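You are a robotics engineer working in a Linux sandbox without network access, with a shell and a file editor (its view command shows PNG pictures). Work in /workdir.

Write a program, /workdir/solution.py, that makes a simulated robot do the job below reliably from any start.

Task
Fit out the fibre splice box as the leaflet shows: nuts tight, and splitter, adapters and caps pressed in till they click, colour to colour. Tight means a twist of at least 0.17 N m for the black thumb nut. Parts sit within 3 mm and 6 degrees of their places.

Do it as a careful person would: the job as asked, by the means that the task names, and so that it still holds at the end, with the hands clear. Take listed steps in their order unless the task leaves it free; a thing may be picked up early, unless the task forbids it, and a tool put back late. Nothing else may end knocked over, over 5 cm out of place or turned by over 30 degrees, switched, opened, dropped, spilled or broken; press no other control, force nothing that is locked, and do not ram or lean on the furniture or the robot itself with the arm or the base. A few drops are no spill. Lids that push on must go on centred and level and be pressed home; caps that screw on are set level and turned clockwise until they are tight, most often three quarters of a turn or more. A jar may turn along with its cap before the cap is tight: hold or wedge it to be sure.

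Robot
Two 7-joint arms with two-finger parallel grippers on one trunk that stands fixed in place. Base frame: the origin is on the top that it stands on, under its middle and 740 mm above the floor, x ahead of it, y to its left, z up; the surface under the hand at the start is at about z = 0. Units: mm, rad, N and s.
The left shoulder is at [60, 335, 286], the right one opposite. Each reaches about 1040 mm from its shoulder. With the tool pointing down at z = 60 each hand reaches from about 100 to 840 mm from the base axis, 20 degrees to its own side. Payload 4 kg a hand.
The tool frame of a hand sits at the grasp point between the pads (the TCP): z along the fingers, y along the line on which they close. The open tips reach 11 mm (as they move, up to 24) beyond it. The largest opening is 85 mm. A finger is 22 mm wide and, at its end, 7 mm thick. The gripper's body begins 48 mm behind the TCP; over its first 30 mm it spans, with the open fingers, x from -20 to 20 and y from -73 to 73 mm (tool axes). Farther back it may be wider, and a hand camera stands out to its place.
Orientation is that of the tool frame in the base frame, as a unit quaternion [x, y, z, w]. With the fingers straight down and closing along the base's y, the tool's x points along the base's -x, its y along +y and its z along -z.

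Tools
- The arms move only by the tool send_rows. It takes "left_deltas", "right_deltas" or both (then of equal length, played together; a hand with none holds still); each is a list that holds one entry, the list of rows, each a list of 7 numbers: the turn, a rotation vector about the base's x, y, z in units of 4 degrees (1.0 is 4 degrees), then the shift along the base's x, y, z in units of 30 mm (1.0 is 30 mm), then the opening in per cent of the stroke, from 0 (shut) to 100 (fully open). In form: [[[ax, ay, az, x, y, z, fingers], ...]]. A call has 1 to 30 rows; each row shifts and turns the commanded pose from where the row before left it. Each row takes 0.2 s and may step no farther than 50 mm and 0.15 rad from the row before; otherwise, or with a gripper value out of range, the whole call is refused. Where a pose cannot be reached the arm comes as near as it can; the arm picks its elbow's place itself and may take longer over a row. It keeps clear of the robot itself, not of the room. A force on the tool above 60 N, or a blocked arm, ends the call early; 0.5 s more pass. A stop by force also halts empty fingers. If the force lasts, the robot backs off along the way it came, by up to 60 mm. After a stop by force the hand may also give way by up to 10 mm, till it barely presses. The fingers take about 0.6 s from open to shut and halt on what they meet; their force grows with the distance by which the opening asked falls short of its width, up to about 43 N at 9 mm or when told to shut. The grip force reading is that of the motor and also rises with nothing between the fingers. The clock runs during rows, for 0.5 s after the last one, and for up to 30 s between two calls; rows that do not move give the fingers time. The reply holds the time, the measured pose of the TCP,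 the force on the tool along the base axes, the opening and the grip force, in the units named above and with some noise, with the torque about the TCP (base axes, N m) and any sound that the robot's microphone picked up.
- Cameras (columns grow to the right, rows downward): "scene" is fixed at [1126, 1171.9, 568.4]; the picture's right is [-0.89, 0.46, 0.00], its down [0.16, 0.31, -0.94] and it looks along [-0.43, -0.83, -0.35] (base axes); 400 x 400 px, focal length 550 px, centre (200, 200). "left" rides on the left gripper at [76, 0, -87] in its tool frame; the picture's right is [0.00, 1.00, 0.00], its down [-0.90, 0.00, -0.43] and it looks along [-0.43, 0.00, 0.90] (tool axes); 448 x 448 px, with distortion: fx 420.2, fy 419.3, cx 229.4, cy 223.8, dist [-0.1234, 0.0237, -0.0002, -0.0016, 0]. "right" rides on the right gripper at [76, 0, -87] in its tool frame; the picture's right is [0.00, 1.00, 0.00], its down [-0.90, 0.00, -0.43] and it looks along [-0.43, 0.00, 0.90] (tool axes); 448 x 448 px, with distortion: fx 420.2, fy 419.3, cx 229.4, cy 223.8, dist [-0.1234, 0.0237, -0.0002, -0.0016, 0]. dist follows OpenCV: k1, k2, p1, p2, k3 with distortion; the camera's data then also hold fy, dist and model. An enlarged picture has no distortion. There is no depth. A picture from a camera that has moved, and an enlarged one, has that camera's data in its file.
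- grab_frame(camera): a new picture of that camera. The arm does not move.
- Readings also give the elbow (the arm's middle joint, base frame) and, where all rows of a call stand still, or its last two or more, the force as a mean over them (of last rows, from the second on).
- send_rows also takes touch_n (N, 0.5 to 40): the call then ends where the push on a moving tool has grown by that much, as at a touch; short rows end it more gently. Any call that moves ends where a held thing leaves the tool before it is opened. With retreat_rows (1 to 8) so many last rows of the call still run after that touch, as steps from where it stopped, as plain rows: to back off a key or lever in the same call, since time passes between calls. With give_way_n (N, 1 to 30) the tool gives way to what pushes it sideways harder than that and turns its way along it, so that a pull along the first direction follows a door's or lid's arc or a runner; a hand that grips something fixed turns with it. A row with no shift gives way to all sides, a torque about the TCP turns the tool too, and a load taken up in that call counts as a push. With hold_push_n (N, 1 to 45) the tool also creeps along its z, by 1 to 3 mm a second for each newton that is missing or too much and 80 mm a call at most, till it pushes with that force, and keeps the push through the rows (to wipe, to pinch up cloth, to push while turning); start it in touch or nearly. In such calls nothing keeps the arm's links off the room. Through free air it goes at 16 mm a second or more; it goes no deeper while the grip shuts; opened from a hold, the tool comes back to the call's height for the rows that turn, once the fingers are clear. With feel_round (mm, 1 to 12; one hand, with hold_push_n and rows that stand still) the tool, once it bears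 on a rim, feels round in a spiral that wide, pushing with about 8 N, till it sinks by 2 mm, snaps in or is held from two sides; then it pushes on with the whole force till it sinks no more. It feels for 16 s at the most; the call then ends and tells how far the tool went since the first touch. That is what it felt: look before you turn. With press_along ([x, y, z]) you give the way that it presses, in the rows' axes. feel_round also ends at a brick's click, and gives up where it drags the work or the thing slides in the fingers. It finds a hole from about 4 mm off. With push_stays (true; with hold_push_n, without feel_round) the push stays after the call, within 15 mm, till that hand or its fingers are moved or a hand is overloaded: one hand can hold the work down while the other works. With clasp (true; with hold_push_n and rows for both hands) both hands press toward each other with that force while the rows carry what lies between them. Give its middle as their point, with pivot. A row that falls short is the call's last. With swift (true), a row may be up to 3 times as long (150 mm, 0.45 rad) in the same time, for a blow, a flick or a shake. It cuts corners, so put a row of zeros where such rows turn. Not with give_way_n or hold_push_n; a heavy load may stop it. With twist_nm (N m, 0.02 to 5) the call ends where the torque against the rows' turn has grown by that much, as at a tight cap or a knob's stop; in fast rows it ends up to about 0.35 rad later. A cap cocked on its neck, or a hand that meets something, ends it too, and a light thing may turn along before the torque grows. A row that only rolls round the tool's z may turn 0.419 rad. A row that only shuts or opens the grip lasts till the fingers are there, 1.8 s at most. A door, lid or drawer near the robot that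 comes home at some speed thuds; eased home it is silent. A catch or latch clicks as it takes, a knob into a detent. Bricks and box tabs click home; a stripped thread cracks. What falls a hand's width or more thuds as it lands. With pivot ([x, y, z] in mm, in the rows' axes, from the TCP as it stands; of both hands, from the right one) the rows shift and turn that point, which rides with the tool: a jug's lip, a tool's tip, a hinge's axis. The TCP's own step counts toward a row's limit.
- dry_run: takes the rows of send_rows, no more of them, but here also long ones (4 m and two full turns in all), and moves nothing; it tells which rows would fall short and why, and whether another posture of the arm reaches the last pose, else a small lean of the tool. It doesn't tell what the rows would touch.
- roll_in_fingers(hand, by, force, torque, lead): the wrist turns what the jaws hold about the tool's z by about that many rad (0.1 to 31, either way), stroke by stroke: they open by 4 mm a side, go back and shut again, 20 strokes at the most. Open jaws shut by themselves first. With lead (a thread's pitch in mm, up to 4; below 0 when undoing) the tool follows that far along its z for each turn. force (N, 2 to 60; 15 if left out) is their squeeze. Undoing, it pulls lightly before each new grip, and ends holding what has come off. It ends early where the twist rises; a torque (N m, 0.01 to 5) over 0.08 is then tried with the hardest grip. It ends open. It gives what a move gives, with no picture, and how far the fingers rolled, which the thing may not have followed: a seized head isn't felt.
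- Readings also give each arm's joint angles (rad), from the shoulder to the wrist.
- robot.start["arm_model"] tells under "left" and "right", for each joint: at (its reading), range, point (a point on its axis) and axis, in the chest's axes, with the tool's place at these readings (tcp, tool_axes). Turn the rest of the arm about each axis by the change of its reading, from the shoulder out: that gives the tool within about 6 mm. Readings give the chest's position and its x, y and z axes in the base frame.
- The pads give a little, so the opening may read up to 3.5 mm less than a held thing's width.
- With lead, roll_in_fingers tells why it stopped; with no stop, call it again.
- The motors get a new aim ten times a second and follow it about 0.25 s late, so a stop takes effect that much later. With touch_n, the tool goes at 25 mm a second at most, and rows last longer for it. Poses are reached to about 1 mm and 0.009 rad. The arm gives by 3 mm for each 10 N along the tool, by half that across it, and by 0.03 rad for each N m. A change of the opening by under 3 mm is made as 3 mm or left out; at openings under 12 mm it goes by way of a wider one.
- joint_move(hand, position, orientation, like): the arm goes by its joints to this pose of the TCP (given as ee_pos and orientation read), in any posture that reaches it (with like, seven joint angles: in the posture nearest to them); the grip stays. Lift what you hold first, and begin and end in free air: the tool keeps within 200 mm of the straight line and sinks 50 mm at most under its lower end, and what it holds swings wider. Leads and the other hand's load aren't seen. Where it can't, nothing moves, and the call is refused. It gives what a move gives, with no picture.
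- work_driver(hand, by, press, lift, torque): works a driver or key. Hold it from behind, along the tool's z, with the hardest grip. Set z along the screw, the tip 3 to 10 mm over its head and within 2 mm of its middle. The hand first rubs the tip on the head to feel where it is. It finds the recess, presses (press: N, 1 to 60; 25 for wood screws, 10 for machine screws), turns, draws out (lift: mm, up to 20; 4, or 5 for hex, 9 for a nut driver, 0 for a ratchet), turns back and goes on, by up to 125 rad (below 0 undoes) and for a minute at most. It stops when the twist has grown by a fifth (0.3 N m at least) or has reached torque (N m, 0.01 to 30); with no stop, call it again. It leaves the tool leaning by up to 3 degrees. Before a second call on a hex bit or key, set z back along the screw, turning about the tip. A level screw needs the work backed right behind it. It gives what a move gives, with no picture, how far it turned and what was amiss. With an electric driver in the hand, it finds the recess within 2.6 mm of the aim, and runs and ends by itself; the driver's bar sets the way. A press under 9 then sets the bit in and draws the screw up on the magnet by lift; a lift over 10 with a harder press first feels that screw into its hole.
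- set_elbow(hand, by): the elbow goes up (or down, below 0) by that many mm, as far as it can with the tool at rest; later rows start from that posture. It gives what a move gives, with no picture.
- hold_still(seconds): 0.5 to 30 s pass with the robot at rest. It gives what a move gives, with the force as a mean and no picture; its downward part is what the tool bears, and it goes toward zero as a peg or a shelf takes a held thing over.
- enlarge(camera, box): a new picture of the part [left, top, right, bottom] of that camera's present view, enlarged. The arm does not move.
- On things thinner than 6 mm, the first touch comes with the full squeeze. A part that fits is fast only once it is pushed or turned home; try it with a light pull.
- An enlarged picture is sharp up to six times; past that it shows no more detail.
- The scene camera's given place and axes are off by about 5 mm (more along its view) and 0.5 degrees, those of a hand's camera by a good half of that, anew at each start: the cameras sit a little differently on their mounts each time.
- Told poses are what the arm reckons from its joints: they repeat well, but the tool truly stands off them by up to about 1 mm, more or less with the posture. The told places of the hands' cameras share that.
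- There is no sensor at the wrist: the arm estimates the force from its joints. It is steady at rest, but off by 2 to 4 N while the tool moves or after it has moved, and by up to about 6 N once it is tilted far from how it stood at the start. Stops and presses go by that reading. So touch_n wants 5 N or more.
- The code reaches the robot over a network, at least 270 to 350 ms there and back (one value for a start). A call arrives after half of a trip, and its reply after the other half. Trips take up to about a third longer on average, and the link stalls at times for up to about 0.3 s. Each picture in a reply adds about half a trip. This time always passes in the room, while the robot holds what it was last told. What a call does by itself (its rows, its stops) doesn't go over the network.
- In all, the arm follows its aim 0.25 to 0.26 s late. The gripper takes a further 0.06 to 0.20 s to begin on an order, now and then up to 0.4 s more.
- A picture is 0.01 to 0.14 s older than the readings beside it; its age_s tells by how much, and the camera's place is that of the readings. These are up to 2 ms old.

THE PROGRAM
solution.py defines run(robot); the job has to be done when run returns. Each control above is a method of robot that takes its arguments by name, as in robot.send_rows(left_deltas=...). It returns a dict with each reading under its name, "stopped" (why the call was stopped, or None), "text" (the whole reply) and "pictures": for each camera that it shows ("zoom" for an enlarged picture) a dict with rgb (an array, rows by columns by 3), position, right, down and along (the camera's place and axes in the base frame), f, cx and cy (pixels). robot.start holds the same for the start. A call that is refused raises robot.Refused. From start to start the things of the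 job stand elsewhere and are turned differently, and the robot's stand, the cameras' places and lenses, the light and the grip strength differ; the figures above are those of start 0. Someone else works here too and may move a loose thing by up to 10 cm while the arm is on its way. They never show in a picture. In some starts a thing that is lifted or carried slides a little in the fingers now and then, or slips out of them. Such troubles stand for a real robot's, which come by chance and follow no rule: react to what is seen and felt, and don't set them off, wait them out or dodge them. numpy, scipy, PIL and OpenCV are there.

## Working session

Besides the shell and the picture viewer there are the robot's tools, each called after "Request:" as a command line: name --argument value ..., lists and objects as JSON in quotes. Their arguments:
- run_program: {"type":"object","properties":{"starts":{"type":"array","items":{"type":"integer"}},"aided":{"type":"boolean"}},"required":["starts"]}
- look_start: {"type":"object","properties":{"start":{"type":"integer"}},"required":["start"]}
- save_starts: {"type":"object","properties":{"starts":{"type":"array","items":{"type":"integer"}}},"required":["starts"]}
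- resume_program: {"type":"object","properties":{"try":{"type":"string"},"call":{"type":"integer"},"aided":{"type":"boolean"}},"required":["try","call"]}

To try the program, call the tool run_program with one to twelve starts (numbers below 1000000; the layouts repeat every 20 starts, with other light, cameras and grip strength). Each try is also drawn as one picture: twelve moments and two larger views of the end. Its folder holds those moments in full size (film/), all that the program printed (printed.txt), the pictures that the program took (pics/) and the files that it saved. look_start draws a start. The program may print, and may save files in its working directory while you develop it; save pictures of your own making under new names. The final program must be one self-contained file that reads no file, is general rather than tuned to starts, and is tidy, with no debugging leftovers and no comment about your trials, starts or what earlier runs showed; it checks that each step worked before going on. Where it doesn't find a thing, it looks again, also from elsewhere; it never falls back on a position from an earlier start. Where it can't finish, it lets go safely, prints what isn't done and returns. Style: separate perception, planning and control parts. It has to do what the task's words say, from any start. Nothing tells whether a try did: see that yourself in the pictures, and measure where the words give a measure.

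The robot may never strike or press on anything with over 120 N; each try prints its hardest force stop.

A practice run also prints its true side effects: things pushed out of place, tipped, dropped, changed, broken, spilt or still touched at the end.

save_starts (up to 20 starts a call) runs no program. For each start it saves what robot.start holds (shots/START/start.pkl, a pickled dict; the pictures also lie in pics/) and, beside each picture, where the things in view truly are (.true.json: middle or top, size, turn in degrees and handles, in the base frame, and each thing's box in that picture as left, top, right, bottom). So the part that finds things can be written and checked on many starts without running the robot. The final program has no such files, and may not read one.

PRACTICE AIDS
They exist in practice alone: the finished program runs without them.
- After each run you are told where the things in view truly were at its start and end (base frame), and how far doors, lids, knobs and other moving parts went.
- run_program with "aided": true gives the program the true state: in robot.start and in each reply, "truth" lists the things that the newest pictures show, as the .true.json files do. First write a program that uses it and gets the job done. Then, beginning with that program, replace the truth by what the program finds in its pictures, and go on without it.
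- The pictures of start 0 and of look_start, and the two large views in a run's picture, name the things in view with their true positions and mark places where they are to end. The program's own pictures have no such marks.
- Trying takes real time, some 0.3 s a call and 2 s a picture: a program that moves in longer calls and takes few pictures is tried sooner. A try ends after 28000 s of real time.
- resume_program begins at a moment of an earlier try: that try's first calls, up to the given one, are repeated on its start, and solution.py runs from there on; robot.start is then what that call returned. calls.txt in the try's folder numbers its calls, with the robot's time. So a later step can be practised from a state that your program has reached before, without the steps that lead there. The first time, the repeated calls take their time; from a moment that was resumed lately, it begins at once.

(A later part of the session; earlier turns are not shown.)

Request:
run_program --starts '[22,23,26,27,39,28,31,32,35,36,37,21]' --aided true

```text
start 22: the program ran to its end; ended at 1075 s after 765 calls; force stops 0; side effects: none; picture: runs/019_start22/film.png
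truly, at the start (base frame, mm): splice box base middle [403.0, -78.0, 35.0], turned 45.0 degrees; cable grommet middle [563.0, 141.0, 13.0], turned -137.0 degrees; cable grommet middle [487.0, 174.0, 13.0], turned -153.0 degrees; slack fibre drum middle [440.0, -276.0, 13.0], turned 100.0 degrees; blue splice cassette middle [265.0, -302.0, 6.0], turned 43.0 degrees; orange splice cassette middle [180.0, -244.0, 6.0], turned 46.0 degrees; green splice cassette middle [339.0, -368.0, 6.0], turned 48.0 degrees; cassette cover middle [13.0, -138.0, 9.0], turned 47.0 degrees; blue bulkhead adapter middle [334.0, 68.0, 12.0], turned -33.0 degrees; blue sealing cap middle [611.0, -81.0, 9.0], turned 153.0 degrees; green bulkhead adapter middle [580.0, -127.0, 12.0], turned 179.0 degrees; red bulkhead adapter middle [215.0, -28.0, 12.0], turned -157.0 degrees; red sealing cap middle [423.0, 154.0, 9.0], turned 100.0 degrees; yellow bulkhead adapter middle [498.0, -187.0, 12.0], turned 160.0 degrees; yellow sealing cap middle [645.0, 280.0, 9.0], turned -65.0 degrees; splitter module middle [665.0, 167.0, 7.0], turned 4.0 degrees
truly, at the end (base frame, mm): splice box base middle [403.0, -78.0, 35.0], turned 45.0 degrees; cable grommet middle [563.0, 141.0, 13.0], turned -137.0 degrees; cable grommet middle [487.0, 174.0, 13.0], turned -153.0 degrees; slack fibre drum middle [440.0, -276.0, 13.0], turned 100.0 degrees; blue splice cassette middle [367.0, -41.0, 26.0], turned 45.0 degrees; orange splice cassette middle [367.0, -42.0, 38.0], turned -135.0 degrees; green splice cassette middle [511.0, 280.0, 6.0], turned 150.0 degrees; cassette cover middle [13.0, -138.0, 9.0], turned 47.0 degrees; blue bulkhead adapter middle [334.0, 68.0, 12.0], turned -33.0 degrees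; blue sealing cap middle [611.0, -81.0, 9.0], turned 153.0 degrees; green bulkhead adapter middle [580.0, -127.0, 12.0], turned 179.0 degrees; red bulkhead adapter middle [215.0, -28.0, 12.0], turned -157.0 degrees; red sealing cap middle [423.0, 154.0, 9.0], turned 100.0 degrees; yellow bulkhead adapter middle [498.0, -187.0, 12.0], turned 160.0 degrees; yellow sealing cap middle [645.0, 280.0, 9.0], turned -65.0 degrees; splitter module middle [665.0, 167.0, 7.0], turned 4.0 degrees
226 Trying again: the green cassette does not go in.
321 Trying again: the green cassette could not be turned the right way.
433 Trying again: the green cassette could not be turned the right way.
523 Trying again: the green cassette could not be turned the right way.
613 Trying again: the green cassette could not be turned the right way.
663 Trying again: the green cassette did not come between the fingers.
759 Trying again: the green cassette could not be turned the right way.
765 Not done: green cassette, cover, thumb nut, thumb nut, drum, splitter, grommet, grommet, blue adapter, green adapter, red adapter, yellow adapter, blue cap, green cap, red cap, yellow cap

start 23: the program ran to its end; ended at 1444 s after 736 calls; force stops 0; side effects: none; picture: runs/019_start23/film.png
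truly, at the start (base frame, mm): splice box base middle [490.0, -20.0, 35.0], turned 90.0 degrees; cable grommet middle [541.0, 412.0, 13.0], turned 7.0 degrees; cable grommet middle [663.0, 221.0, 13.0], turned 124.0 degrees; slack fibre drum middle [379.0, -262.0, 13.0], turned -7.0 degrees; blue splice cassette middle [558.0, -269.0, 6.0], turned 88.0 degrees; orange splice cassette middle [476.0, -302.0, 6.0], turned 85.0 degrees; green splice cassette middle [638.0, -229.0, 6.0], turned 93.0 degrees; cassette cover middle [258.0, -343.0, 9.0], turned -122.0 degrees; blue bulkhead adapter middle [400.0, 243.0, 12.0], turned -128.0 degrees; blue sealing cap middle [343.0, 317.0, 9.0], turned 104.0 degrees; green bulkhead adapter middle [650.0, 315.0, 12.0], turned -42.0 degrees; green sealing cap middle [497.0, 260.0, 9.0], turned -139.0 degrees; red bulkhead adapter middle [659.0, 26.0, 12.0], turned 3.0 degrees; red sealing cap middle [462.0, 399.0, 9.0], turned 120.0 degrees; yellow bulkhead adapter middle [359.0, -29.0, 12.0], turned -44.0 degrees; yellow sealing cap middle [521.0, 146.0, 9.0], turned -90.0 degrees
truly, at the end (base frame, mm): splice box base middle [490.0, -20.0, 35.0], turned 90.0 degrees; cable grommet middle [510.0, 108.0, 19.0], turned 91.0 degrees; cable grommet middle [510.0, -149.0, 19.0], turned 90.0 degrees; slack fibre drum middle [501.0, -80.0, 19.0], turned -40.0 degrees; blue splice cassette middle [438.0, -19.0, 26.0], turned 90.0 degrees; orange splice cassette middle [438.0, -20.0, 38.0], turned 90.0 degrees; green splice cassette middle [438.0, -19.0, 50.0], turned 90.0 degrees; cassette cover middle [438.0, -21.0, 65.0], turned -90.0 degrees; blue bulkhead adapter middle [554.0, -92.0, 32.0], turned -149.0 degrees; blue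 sealing cap middle [554.0, -92.0, 47.0], turned 143.0 degrees; green bulkhead adapter middle [554.0, -44.0, 32.0], turned -144.0 degrees; green sealing cap middle [554.0, -44.0, 47.0], turned 161.0 degrees; red bulkhead adapter middle [554.0, 4.0, 32.0], turned -153.0 degrees; red sealing cap middle [554.0, 4.0, 47.0], turned 139.0 degrees; yellow bulkhead adapter middle [554.0, 52.0, 32.0], turned 133.0 degrees; yellow sealing cap middle [554.0, 52.0, 47.0], turned -33.0 degrees
460 Trying again: the green adapter does not go in.
736 The splice box is fitted out.

start 26: the program ran to its end; ended at 1725 s after 924 calls; force stops 0; side effects: none; picture: runs/019_start26/film.png
truly, at the start (base frame, mm): splice box base middle [440.0, -16.0, 35.0], turned 75.0 degrees; cable grommet middle [672.0, 121.0, 13.0], turned -94.0 degrees; cable grommet middle [682.0, 337.0, 13.0], turned -41.0 degrees; slack fibre drum middle [618.0, -72.0, 13.0], turned 154.0 degrees; blue splice cassette middle [556.0, -276.0, 6.0], turned 89.0 degrees; orange splice cassette middle [462.0, -297.0, 6.0], turned -89.0 degrees; green splice cassette middle [652.0, -309.0, 6.0], turned 76.0 degrees; cassette cover middle [261.0, -332.0, 9.0], turned -74.0 degrees; blue bulkhead adapter middle [655.0, 217.0, 12.0], turned 166.0 degrees; blue sealing cap middle [514.0, 320.0, 9.0], turned 162.0 degrees; green bulkhead adapter middle [646.0, 71.0, 12.0], turned -79.0 degrees; green sealing cap middle [381.0, 306.0, 9.0], turned -117.0 degrees; red bulkhead adapter middle [307.0, 322.0, 12.0], turned 58.0 degrees; red sealing cap middle [429.0, 395.0, 9.0], turned -108.0 degrees; yellow bulkhead adapter middle [645.0, 418.0, 12.0], turned -58.0 degrees; yellow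 sealing cap middle [341.0, 213.0, 9.0], turned 162.0 degrees
truly, at the end (base frame, mm): splice box base middle [440.0, -16.0, 35.0], turned 75.0 degrees; cable grommet middle [492.0, 103.0, 19.0], turned -105.0 degrees; slack fibre drum middle [437.0, -76.0, 19.0], turned 99.0 degrees; blue splice cassette middle [391.0, -2.0, 26.0], turned 75.0 degrees; orange splice cassette middle [390.0, -1.0, 38.0], turned -105.0 degrees; green splice cassette middle [391.0, -1.0, 50.0], turned 75.0 degrees; cassette cover middle [391.0, -2.0, 65.0], turned -105.0 degrees; blue bulkhead adapter middle [484.0, -101.0, 32.0], turned -147.0 degrees; blue sealing cap middle [484.0, -101.0, 47.0], turned 172.0 degrees; green bulkhead adapter middle [496.0, -55.0, 32.0], turned -149.0 degrees; green sealing cap middle [496.0, -55.0, 47.0], turned -121.0 degrees; red bulkhead adapter middle [508.0, -9.0, 32.0], turned 120.0 degrees; red sealing cap middle [508.0, -9.0, 47.0], turned -85.0 degrees; yellow bulkhead adapter middle [520.0, 38.0, 32.0], turned -134.0 degrees; yellow sealing cap middle [521.0, 38.0, 47.0], turned 166.0 degrees; splitter module middle [462.0, 20.0, 16.0], turned -105.0 degrees
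107 Trying again: the orange cassette has slid in the fingers.
155 Trying again: the orange cassette has slid in the fingers.
224 Trying again: the green cassette left the fingers.
418 Trying again: the splitter has slid in the fingers.
432 Trying again: the splitter is not where it was.
518 Trying again: the grommet has slid in the fingers.
813 Trying again: the green cap has slid in the fingers.
924 The splice box is fitted out.

start 27: the program ran to its end; ended at 1752 s after 894 calls; force stops 0; side effects: none; picture: runs/019_start27/film.png
truly, at the start (base frame, mm): splice box base middle [469.0, -21.0, 35.0], turned 85.0 degrees; cable grommet middle [333.0, 76.0, 13.0], turned -155.0 degrees; cable grommet middle [642.0, 361.0, 13.0], turned -119.0 degrees; slack fibre drum middle [636.0, 3.0, 13.0], turned -109.0 degrees; blue splice cassette middle [547.0, -275.0, 6.0], turned 90.0 degrees; orange splice cassette middle [470.0, -280.0, 6.0], turned 93.0 degrees; green splice cassette middle [645.0, -306.0, 6.0], turned -77.0 degrees; cassette cover middle [385.0, -354.0, 9.0], turned 91.0 degrees; blue bulkhead adapter middle [322.0, -49.0, 12.0], turned 94.0 degrees; blue sealing cap middle [677.0, 145.0, 9.0], turned 13.0 degrees; green bulkhead adapter middle [247.0, 227.0, 12.0], turned -92.0 degrees; green sealing cap middle [632.0, 235.0, 9.0], turned -107.0 degrees; red bulkhead adapter middle [409.0, 285.0, 12.0], turned -48.0 degrees; red sealing cap middle [326.0, 247.0, 9.0], turned -42.0 degrees; yellow bulkhead adapter middle [507.0, 215.0, 12.0], turned 48.0 degrees; yellow sealing cap middle [419.0, 373.0, 9.0], turned -107.0 degrees
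truly, at the end (base frame, mm): splice box base middle [468.0, -20.0, 35.0], turned 84.0 degrees; cable grommet middle [476.0, -150.0, 19.0], turned -95.0 degrees; cable grommet middle [501.0, 105.0, 19.0], turned -96.0 degrees; slack fibre drum middle [474.0, -81.0, 19.0], turned -90.0 degrees; blue splice cassette middle [417.0, -14.0, 26.0], turned 84.0 degrees; orange splice cassette middle [416.0, -14.0, 38.0], turned 84.0 degrees; green splice cassette middle [417.0, -14.0, 50.0], turned -96.0 degrees; cassette cover middle [417.0, -15.0, 65.0], turned 85.0 degrees; blue sealing cap middle [525.0, -98.0, 47.0], turned 37.0 degrees; green bulkhead adapter middle [530.0, -50.0, 32.0], turned -51.0 degrees; green sealing cap middle [530.0, -50.0, 47.0], turned -93.0 degrees; red bulkhead adapter middle [534.0, -3.0, 32.0], turned -142.0 degrees; red sealing cap middle [534.0, -3.0, 47.0], turned -48.0 degrees; yellow bulkhead adapter middle [539.0, 45.0, 32.0], turned -85.0 degrees; yellow sealing cap middle [539.0, 45.0, 47.0], turned -107.0 degrees; splitter module middle [485.0, 19.0, 16.0], turned 84.0 degrees
284 Trying again: the splitter left the fingers.
344 Trying again: the splitter has slid in the fingers.
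347 Trying again: the splitter left the fingers.
595 Trying again: the green adapter has slid in the fingers.
894 The splice box is fitted out.

start 39: the program ran to its end; ended at 964 s after 713 calls; force stops 0; side effects: none; picture: runs/019_start39/film.png
truly, at the start (base frame, mm): splice box base middle [403.0, -78.0, 35.0], turned 45.0 degrees; cable grommet middle [780.0, 17.0, 13.0], turned 149.0 degrees; cable grommet middle [766.0, 189.0, 13.0], turned -104.0 degrees; slack fibre drum middle [457.0, -239.0, 13.0], turned 25.0 degrees; blue splice cassette middle [272.0, -301.0, 6.0], turned 41.0 degrees; orange splice cassette middle [172.0, -230.0, 6.0], turned 79.0 degrees; green splice cassette middle [308.0, -393.0, 6.0], turned 56.0 degrees; cassette cover middle [68.0, -128.0, 9.0], turned -114.0 degrees; blue bulkhead adapter middle [279.0, 7.0, 12.0], turned -147.0 degrees; blue sealing cap middle [669.0, 227.0, 9.0], turned 127.0 degrees; green bulkhead adapter middle [733.0, 73.0, 12.0], turned 110.0 degrees; green sealing cap middle [603.0, -119.0, 9.0], turned -103.0 degrees; red bulkhead adapter middle [634.0, 62.0, 12.0], turned 146.0 degrees; red sealing cap middle [596.0, 109.0, 9.0], turned -132.0 degrees; yellow bulkhead adapter middle [220.0, -53.0, 12.0], turned -45.0 degrees; yellow sealing cap middle [344.0, 86.0, 9.0], turned 12.0 degrees
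truly, at the end (base frame, mm): 
164 Trying again: the blue cassette does not go in.
259 Trying again: the blue cassette could not be turned the right way.
371 Trying again: the blue cassette could not be turned the right way.
461 Trying again: the blue cassette could not be turned the right way.
522 Trying again: the blue cassette left the fingers.
646 Trying again: the blue cassette could not be turned the right way.
707 Trying again: the blue cassette left the fingers.
713 Not done: blue cassette, orange cassette, green cassette, cover, thumb nut, thumb nut, drum, splitter, grommet, grommet, blue adapter, green adapter, red adapter, yellow adapter, blue cap, green cap, red cap, yellow cap

start 28: the program ran to its end; ended at 1370 s after 679 calls; force stops 0; side effects: none; picture: runs/019_start28/film.png
truly, at the start (base frame, mm): splice box base middle [469.0, -39.0, 35.0], turned 88.0 degrees; cable grommet middle [666.0, 56.0, 13.0], turned -140.0 degrees; cable grommet middle [408.0, 235.0, 13.0], turned -157.0 degrees; slack fibre drum middle [620.0, -43.0, 13.0], turned 55.0 degrees; blue splice cassette middle [538.0, -281.0, 6.0], turned 85.0 degrees; orange splice cassette middle [459.0, -275.0, 6.0], turned 90.0 degrees; green splice cassette middle [636.0, -269.0, 6.0], turned -89.0 degrees; cassette cover middle [235.0, -307.0, 9.0], turned -141.0 degrees; blue bulkhead adapter middle [473.0, 140.0, 12.0], turned -22.0 degrees; blue sealing cap middle [600.0, 52.0, 9.0], turned 78.0 degrees; green bulkhead adapter middle [314.0, 294.0, 12.0], turned -168.0 degrees; green sealing cap middle [405.0, 122.0, 9.0], turned -80.0 degrees; red bulkhead adapter middle [323.0, 79.0, 12.0], turned 9.0 degrees; red sealing cap middle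 [575.0, 227.0, 9.0], turned 164.0 degrees; yellow bulkhead adapter middle [568.0, 318.0, 12.0], turned -167.0 degrees; yellow sealing cap middle [412.0, 356.0, 9.0], turned 134.0 degrees
truly, at the end (base frame, mm): splice box base middle [468.0, -39.0, 35.0], turned 88.0 degrees; cable grommet middle [483.0, -168.0, 19.0], turned -93.0 degrees; cable grommet middle [493.0, 88.0, 19.0], turned -93.0 degrees; slack fibre drum middle [478.0, -100.0, 19.0], turned 11.0 degrees; blue splice cassette middle [416.0, -36.0, 26.0], turned 88.0 degrees; orange splice cassette middle [417.0, -36.0, 38.0], turned 88.0 degrees; green splice cassette middle [417.0, -36.0, 50.0], turned -92.0 degrees; cassette cover middle [417.0, -37.0, 65.0], turned -92.0 degrees; blue bulkhead adapter middle [529.0, -114.0, 32.0], turned -153.0 degrees; blue sealing cap middle [529.0, -114.0, 47.0], turned 61.0 degrees; green bulkhead adapter middle [531.0, -66.0, 32.0], turned 118.0 degrees; green sealing cap middle [531.0, -66.0, 47.0], turned -56.0 degrees; red bulkhead adapter middle [533.0, -18.0, 32.0], turned 147.0 degrees; red sealing cap middle [533.0, -18.0, 47.0], turned -161.0 degrees; yellow bulkhead adapter middle [535.0, 30.0, 32.0], turned -136.0 degrees; yellow sealing cap middle [535.0, 30.0, 47.0], turned 130.0 degrees
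679 The splice box is fitted out.

start 31: the program ran to its end; ended at 1341 s after 699 calls; force stops 0; side effects: none; picture: runs/019_start31/film.png
truly, at the start (base frame, mm): splice box base middle [490.0, -70.0, 35.0], turned 90.0 degrees; cable grommet middle [522.0, 180.0, 13.0], turned 22.0 degrees; cable grommet middle [434.0, 373.0, 13.0], turned 62.0 degrees; slack fibre drum middle [677.0, 111.0, 13.0], turned -88.0 degrees; blue splice cassette middle [560.0, -363.0, 6.0], turned 92.0 degrees; orange splice cassette middle [480.0, -309.0, 6.0], turned 88.0 degrees; green splice cassette middle [641.0, -253.0, 6.0], turned 93.0 degrees; cassette cover middle [350.0, -326.0, 9.0], turned 8.0 degrees; blue bulkhead adapter middle [568.0, 233.0, 12.0], turned 25.0 degrees; blue sealing cap middle [336.0, 195.0, 9.0], turned 68.0 degrees; green bulkhead adapter middle [631.0, 206.0, 12.0], turned 9.0 degrees; green sealing cap middle [546.0, 347.0, 9.0], turned -107.0 degrees; red bulkhead adapter middle [669.0, 11.0, 12.0], turned 167.0 degrees; red sealing cap middle [345.0, 133.0, 9.0], turned -20.0 degrees; yellow bulkhead adapter middle [451.0, 290.0, 12.0], turned -74.0 degrees; yellow sealing cap middle [331.0, -112.0, 9.0], turned 60.0 degrees
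truly, at the end (base frame, mm): splice box base middle [490.0, -70.0, 35.0], turned 90.0 degrees; cable grommet middle [510.0, -198.0, 19.0], turned 90.0 degrees; cable grommet middle [509.0, 58.0, 19.0], turned 90.0 degrees; slack fibre drum middle [502.0, -130.0, 19.0], turned 16.0 degrees; blue splice cassette middle [438.0, -69.0, 26.0], turned 90.0 degrees; orange splice cassette middle [438.0, -69.0, 38.0], turned 90.0 degrees; green splice cassette middle [438.0, -69.0, 50.0], turned 90.0 degrees; cassette cover middle [438.0, -69.0, 65.0], turned 90.0 degrees; blue bulkhead adapter middle [554.0, -142.0, 32.0], turned -164.0 degrees; blue sealing cap middle [554.0, -142.0, 47.0], turned 38.0 degrees; green bulkhead adapter middle [554.0, -94.0, 32.0], turned -152.0 degrees; green sealing cap middle [554.0, -94.0, 47.0], turned -91.0 degrees; red bulkhead adapter middle [554.0, -46.0, 32.0], turned -147.0 degrees; red sealing cap middle [554.0, -46.0, 47.0], turned -30.0 degrees; yellow bulkhead adapter middle [554.0, 2.0, 32.0], turned -147.0 degrees; yellow sealing cap middle [554.0, 2.0, 47.0], turned 85.0 degrees
126 Trying again: the green cassette did not come between the fingers.
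699 The splice box is fitted out.

start 32: the program ran to its end; ended at 1474 s after 742 calls; force stops 0; side effects: none; picture: runs/019_start32/film.png
truly, at the start (base frame, mm): splice box base middle [484.0, -84.0, 35.0], turned 90.0 degrees; cable grommet middle [459.0, 273.0, 13.0], turned 100.0 degrees; cable grommet middle [566.0, 368.0, 13.0], turned -43.0 degrees; slack fibre drum middle [644.0, 25.0, 13.0], turned 28.0 degrees; blue splice cassette middle [556.0, -355.0, 6.0], turned 92.0 degrees; orange splice cassette middle [434.0, -369.0, 6.0], turned 96.0 degrees; green splice cassette middle [646.0, -302.0, 6.0], turned 88.0 degrees; cassette cover middle [254.0, -292.0, 9.0], turned -86.0 degrees; blue bulkhead adapter middle [568.0, 277.0, 12.0], turned -115.0 degrees; blue sealing cap middle [334.0, -148.0, 9.0], turned -28.0 degrees; green bulkhead adapter middle [293.0, 246.0, 12.0], turned -119.0 degrees; green sealing cap middle [361.0, 193.0, 9.0], turned -157.0 degrees; red bulkhead adapter middle [336.0, -3.0, 12.0], turned 32.0 degrees; red sealing cap middle [657.0, 191.0, 9.0], turned 30.0 degrees; yellow bulkhead adapter middle [636.0, -48.0, 12.0], turned -65.0 degrees; yellow sealing cap middle [597.0, 165.0, 9.0], turned 36.0 degrees
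truly, at the end (base frame, mm): splice box base middle [484.0, -85.0, 35.0], turned 90.0 degrees; cable grommet middle [505.0, -212.0, 19.0], turned 90.0 degrees; cable grommet middle [503.0, 44.0, 19.0], turned -88.0 degrees; slack fibre drum middle [496.0, -145.0, 19.0], turned 138.0 degrees; blue splice cassette middle [432.0, -84.0, 26.0], turned 91.0 degrees; orange splice cassette middle [432.0, -85.0, 38.0], turned 90.0 degrees; green splice cassette middle [433.0, -85.0, 50.0], turned 91.0 degrees; cassette cover middle [433.0, -84.0, 65.0], turned -90.0 degrees; blue bulkhead adapter middle [549.0, -156.0, 32.0], turned -168.0 degrees; blue sealing cap middle [549.0, -156.0, 47.0], turned -36.0 degrees; green bulkhead adapter middle [548.0, -108.0, 32.0], turned 121.0 degrees; green sealing cap middle [548.0, -108.0, 47.0], turned -142.0 degrees; red bulkhead adapter middle [548.0, -60.0, 32.0], turned 133.0 degrees; red sealing cap middle [548.0, -60.0, 47.0], turned 48.0 degrees; yellow bulkhead adapter middle [548.0, -12.0, 32.0], turned 137.0 degrees; yellow sealing cap middle [548.0, -12.0, 47.0], turned 82.0 degrees
78 Trying again: the blue cassette did not come between the fingers.
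298 Trying again: the splitter has slid in the fingers.
742 The splice box is fitted out.

start 35: the program ran to its end; ended at 1409 s after 691 calls; force stops 0; side effects: none; picture: runs/019_start35/film.png
truly, at the start (base frame, mm): splice box base middle [480.0, 12.0, 35.0], turned 88.0 degrees; cable grommet middle [559.0, 466.0, 13.0], turned 69.0 degrees; cable grommet middle [304.0, 184.0, 13.0], turned -43.0 degrees; slack fibre drum middle [644.0, 93.0, 13.0], turned 146.0 degrees; blue splice cassette middle [557.0, -254.0, 6.0], turned 94.0 degrees; orange splice cassette middle [447.0, -272.0, 6.0], turned 78.0 degrees; green splice cassette middle [645.0, -233.0, 6.0], turned 81.0 degrees; cassette cover middle [287.0, -269.0, 9.0], turned -17.0 degrees; blue bulkhead adapter middle [325.0, -9.0, 12.0], turned -171.0 degrees; blue sealing cap middle [352.0, 163.0, 9.0], turned -110.0 degrees; green bulkhead adapter middle [559.0, 295.0, 12.0], turned -3.0 degrees; green sealing cap middle [677.0, 266.0, 9.0], turned -175.0 degrees; red bulkhead adapter middle [341.0, 451.0, 12.0], turned -174.0 degrees; red sealing cap middle [376.0, 333.0, 9.0], turned 52.0 degrees; yellow bulkhead adapter middle [670.0, 25.0, 12.0], turned 50.0 degrees; yellow sealing cap middle [494.0, 332.0, 9.0], turned 41.0 degrees
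truly, at the end (base frame, mm): splice box base middle [480.0, 12.0, 35.0], turned 88.0 degrees; cable grommet middle [506.0, 139.0, 19.0], turned 88.0 degrees; cable grommet middle [495.0, -117.0, 19.0], turned 88.0 degrees; slack fibre drum middle [490.0, -49.0, 19.0], turned -112.0 degrees; blue splice cassette middle [428.0, 15.0, 26.0], turned 87.0 degrees; orange splice cassette middle [428.0, 15.0, 38.0], turned 88.0 degrees; green splice cassette middle [429.0, 15.0, 50.0], turned 88.0 degrees; cassette cover middle [429.0, 14.0, 65.0], turned 88.0 degrees; blue bulkhead adapter middle [541.0, -63.0, 32.0], turned -149.0 degrees; blue sealing cap middle [541.0, -63.0, 47.0], turned -150.0 degrees; green bulkhead adapter middle [543.0, -15.0, 32.0], turned -150.0 degrees; green sealing cap middle [543.0, -15.0, 47.0], turned -149.0 degrees; red bulkhead adapter middle [545.0, 33.0, 32.0], turned -138.0 degrees; red sealing cap middle [545.0, 33.0, 47.0], turned 47.0 degrees; yellow bulkhead adapter middle [547.0, 81.0, 32.0], turned -136.0 degrees; yellow sealing cap middle [547.0, 81.0, 47.0], turned 35.0 degrees
691 The splice box is fitted out.

start 36: the program ran to its end; ended at 950 s after 395 calls; force stops 7, the hardest at 62 N; side effects: sb splitter is still touched; picture: runs/019_start36/film.png
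truly, at the start (base frame, mm): splice box base middle [471.0, -32.0, 35.0], turned 91.0 degrees; cable grommet middle [597.0, 253.0, 13.0], turned -3.0 degrees; cable grommet middle [323.0, 182.0, 13.0], turned -116.0 degrees; slack fibre drum middle [657.0, -103.0, 13.0], turned 7.0 degrees; blue splice cassette middle [546.0, -257.0, 6.0], turned 87.0 degrees; orange splice cassette middle [432.0, -271.0, 6.0], turned 73.0 degrees; green splice cassette middle [625.0, -227.0, 6.0], turned 88.0 degrees; cassette cover middle [284.0, -345.0, 9.0], turned 105.0 degrees; blue bulkhead adapter middle [610.0, 85.0, 12.0], turned -65.0 degrees; blue sealing cap middle [613.0, -23.0, 9.0], turned 45.0 degrees; green bulkhead adapter middle [345.0, 195.0, 12.0], turned 96.0 degrees; green sealing cap middle [403.0, 252.0, 9.0], turned 171.0 degrees; red bulkhead adapter middle [320.0, 59.0, 12.0], turned 23.0 degrees; red sealing cap middle [421.0, 351.0, 9.0], turned 125.0 degrees; yellow bulkhead adapter middle [596.0, 414.0, 12.0], turned -95.0 degrees; yellow sealing cap middle [326.0, 107.0, 9.0], turned 79.0 degrees
truly, at the end (base frame, mm): splice box base middle [470.0, -32.0, 35.0], turned 91.0 degrees; cable grommet middle [597.0, 253.0, 13.0], turned -3.0 degrees; cable grommet middle [323.0, 182.0, 13.0], turned -116.0 degrees; slack fibre drum middle [484.0, -92.0, 19.0], turned -48.0 degrees; blue splice cassette middle [418.0, -33.0, 26.0], turned 91.0 degrees; orange splice cassette middle [418.0, -33.0, 38.0], turned 92.0 degrees; green splice cassette middle [419.0, -33.0, 50.0], turned 91.0 degrees; cassette cover middle [419.0, -33.0, 65.0], turned 92.0 degrees; blue bulkhead adapter middle [610.0, 85.0, 12.0], turned -65.0 degrees; blue sealing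 cap middle [613.0, -23.0, 9.0], turned 45.0 degrees; green bulkhead adapter middle [345.0, 195.0, 12.0], turned 96.0 degrees; green sealing cap middle [403.0, 252.0, 9.0], turned 171.0 degrees; red bulkhead adapter middle [320.0, 59.0, 12.0], turned 23.0 degrees; red sealing cap middle [421.0, 351.0, 9.0], turned 125.0 degrees; yellow bulkhead adapter middle [596.0, 414.0, 12.0], turned -95.0 degrees; yellow sealing cap middle [326.0, 107.0, 9.0], turned 79.0 degrees
170 Trying again: the cover has slid in the fingers.
192 Trying again: the cover left the fingers.
356 Trying again: the splitter has slid in the fingers.
361 Trying again: the left arm stopped in row 3 (left hand): the force on the tool passed its limit at 61 N (the readings are from after the stop); the commanded pose is now the measured one.
366 Trying again: the left arm stopped in row 3 (left hand): the force on the tool passed its limit at 62 N (the readings are from after the stop); the commanded pose is now the measured one.
371 Trying again: the left arm stopped in row 3 (left hand): the force on the tool passed its limit at 62 N (the readings are from after the stop); the commanded pose is now the measured one.
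376 Trying again: the left arm stopped in row 3 (left hand): the force on the tool passed its limit at 62 N (the readings are from after the stop); the commanded pose is now the measured one.
381 Trying again: the left arm stopped in row 3 (left hand): the force on the tool passed its limit at 61 N (the readings are from after the stop); the commanded pose is now the measured one.
386 Trying again: the left arm stopped in row 3 (left hand): the force on the tool passed its limit at 61 N (the readings are from after the stop); the commanded pose is now the measured one.
391 While leaving: the left arm stopped in row 3 (left hand): the force on the tool passed its limit at 61 N (the readings are from after the stop); the commanded pose is now the measured one.
395 Not done: splitter, grommet, grommet, blue adapter, green adapter, red adapter, yellow adapter, blue cap, green cap, red cap, yellow cap

start 37: the program ran to its end; ended at 986 s after 437 calls; force stops 0; side effects: none; picture: runs/019_start37/film.png
truly, at the start (base frame, mm): splice box base middle [490.0, -20.0, 35.0], turned 90.0 degrees; cable grommet middle [578.0, 368.0, 13.0], turned -30.0 degrees; cable grommet middle [273.0, 229.0, 13.0], turned 159.0 degrees; slack fibre drum middle [636.0, -92.0, 13.0], turned -33.0 degrees; blue splice cassette middle [556.0, -273.0, 6.0], turned 87.0 degrees; orange splice cassette middle [454.0, -267.0, 6.0], turned 94.0 degrees; green splice cassette middle [657.0, -314.0, 6.0], turned 85.0 degrees; cassette cover middle [323.0, -361.0, 9.0], turned -156.0 degrees; blue bulkhead adapter middle [393.0, 283.0, 12.0], turned -86.0 degrees; blue sealing cap middle [653.0, 273.0, 9.0], turned 108.0 degrees; green bulkhead adapter middle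 [637.0, -11.0, 12.0], turned -1.0 degrees; green sealing cap middle [474.0, 230.0, 9.0], turned 142.0 degrees; red bulkhead adapter middle [656.0, 75.0, 12.0], turned -163.0 degrees; red sealing cap middle [352.0, 110.0, 9.0], turned 85.0 degrees; yellow bulkhead adapter middle [655.0, 177.0, 12.0], turned 54.0 degrees; yellow sealing cap middle [643.0, 30.0, 9.0], turned 89.0 degrees
truly, at the end (base frame, mm): splice box base middle [490.0, -21.0, 35.0], turned 90.0 degrees; cable grommet middle [578.0, 368.0, 13.0], turned -30.0 degrees; cable grommet middle [273.0, 229.0, 13.0], turned 159.0 degrees; slack fibre drum middle [502.0, -81.0, 19.0], turned 71.0 degrees; blue splice cassette middle [439.0, -20.0, 26.0], turned 90.0 degrees; orange splice cassette middle [439.0, -20.0, 38.0], turned 90.0 degrees; green splice cassette middle [439.0, -20.0, 50.0], turned 90.0 degrees; cassette cover middle [439.0, -20.0, 65.0], turned -90.0 degrees; blue bulkhead adapter middle [393.0, 283.0, 12.0], turned -86.0 degrees; blue sealing cap middle [653.0, 273.0, 9.0], turned 108.0 degrees; green bulkhead adapter middle [637.0, -11.0, 12.0], turned -1.0 degrees; green sealing cap middle [474.0, 230.0, 9.0], turned 142.0 degrees; red bulkhead adapter middle [656.0, 75.0, 12.0], turned -163.0 degrees; red sealing cap middle [352.0, 110.0, 9.0], turned 85.0 degrees; yellow bulkhead adapter middle [655.0, 177.0, 12.0], turned 54.0 degrees; yellow sealing cap middle [643.0, 30.0, 9.0], turned 89.0 degrees
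274 Trying again: the splitter did not come between the fingers.
299 Trying again: the splitter left the fingers.
321 Trying again: the splitter was not found.
355 Trying again: the splitter was not found.
377 Trying again: the splitter was not found.
411 Trying again: the splitter was not found.
433 Trying again: the splitter was not found.
437 Not done: splitter, grommet, grommet, blue adapter, green adapter, red adapter, yellow adapter, blue cap, green cap, red cap, yellow cap

start 21: the program ran to its end; ended at 1436 s after 722 calls; force stops 0; side effects: none; picture: runs/019_start21/film.png
truly, at the start (base frame, mm): splice box base middle [441.0, -70.0, 35.0], turned 3.0 degrees; cable grommet middle [519.0, 246.0, 13.0], turned 15.0 degrees; cable grommet middle [428.0, 87.0, 13.0], turned 9.0 degrees; slack fibre drum middle [622.0, -82.0, 13.0], turned 45.0 degrees; blue splice cassette middle [539.0, -317.0, 6.0], turned 95.0 degrees; orange splice cassette middle [446.0, -309.0, 6.0], turned -89.0 degrees; green splice cassette middle [630.0, -304.0, 6.0], turned 85.0 degrees; cassette cover middle [257.0, -344.0, 9.0], turned 76.0 degrees; blue bulkhead adapter middle [254.0, 324.0, 12.0], turned -30.0 degrees; blue sealing cap middle [699.0, -25.0, 9.0], turned -83.0 degrees; green bulkhead adapter middle [411.0, 351.0, 12.0], turned 103.0 degrees; green sealing cap middle [375.0, 258.0, 9.0], turned 123.0 degrees; red bulkhead adapter middle [494.0, 407.0, 12.0], turned 104.0 degrees; red sealing cap middle [345.0, 135.0, 9.0], turned -103.0 degrees; yellow bulkhead adapter middle [622.0, 123.0, 12.0], turned -118.0 degrees; yellow sealing cap middle [576.0, 244.0, 9.0], turned -112.0 degrees
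truly, at the end (base frame, mm): splice box base middle [441.0, -69.0, 35.0], turned 3.0 degrees; cable grommet middle [569.0, -83.0, 19.0], turned 3.0 degrees; cable grommet middle [314.0, -96.0, 19.0], turned 3.0 degrees; slack fibre drum middle [382.0, -84.0, 19.0], turned 64.0 degrees; blue splice cassette middle [439.0, -18.0, 26.0], turned 3.0 degrees; orange splice cassette middle [439.0, -18.0, 38.0], turned -177.0 degrees; green splice cassette middle [438.0, -18.0, 50.0], turned 3.0 degrees; cassette cover middle [439.0, -18.0, 65.0], turned -177.0 degrees; blue bulkhead adapter middle [372.0, -137.0, 32.0], turned -54.0 degrees; blue sealing cap middle [372.0, -137.0, 47.0], turned -63.0 degrees; green bulkhead adapter middle [420.0, -135.0, 32.0], turned -146.0 degrees; green sealing cap middle [420.0, -135.0, 47.0], turned 128.0 degrees; red bulkhead adapter middle [468.0, -132.0, 32.0], turned -149.0 degrees; red sealing cap middle [468.0, -132.0, 47.0], turned -124.0 degrees; yellow bulkhead adapter middle [516.0, -130.0, 32.0], turned -161.0 degrees; yellow sealing cap middle [516.0, -130.0, 47.0], turned -96.0 degrees
76 Trying again: the blue cassette did not come between the fingers.
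314 Trying again: the splitter has slid in the fingers.
722 The splice box is fitted out.
```

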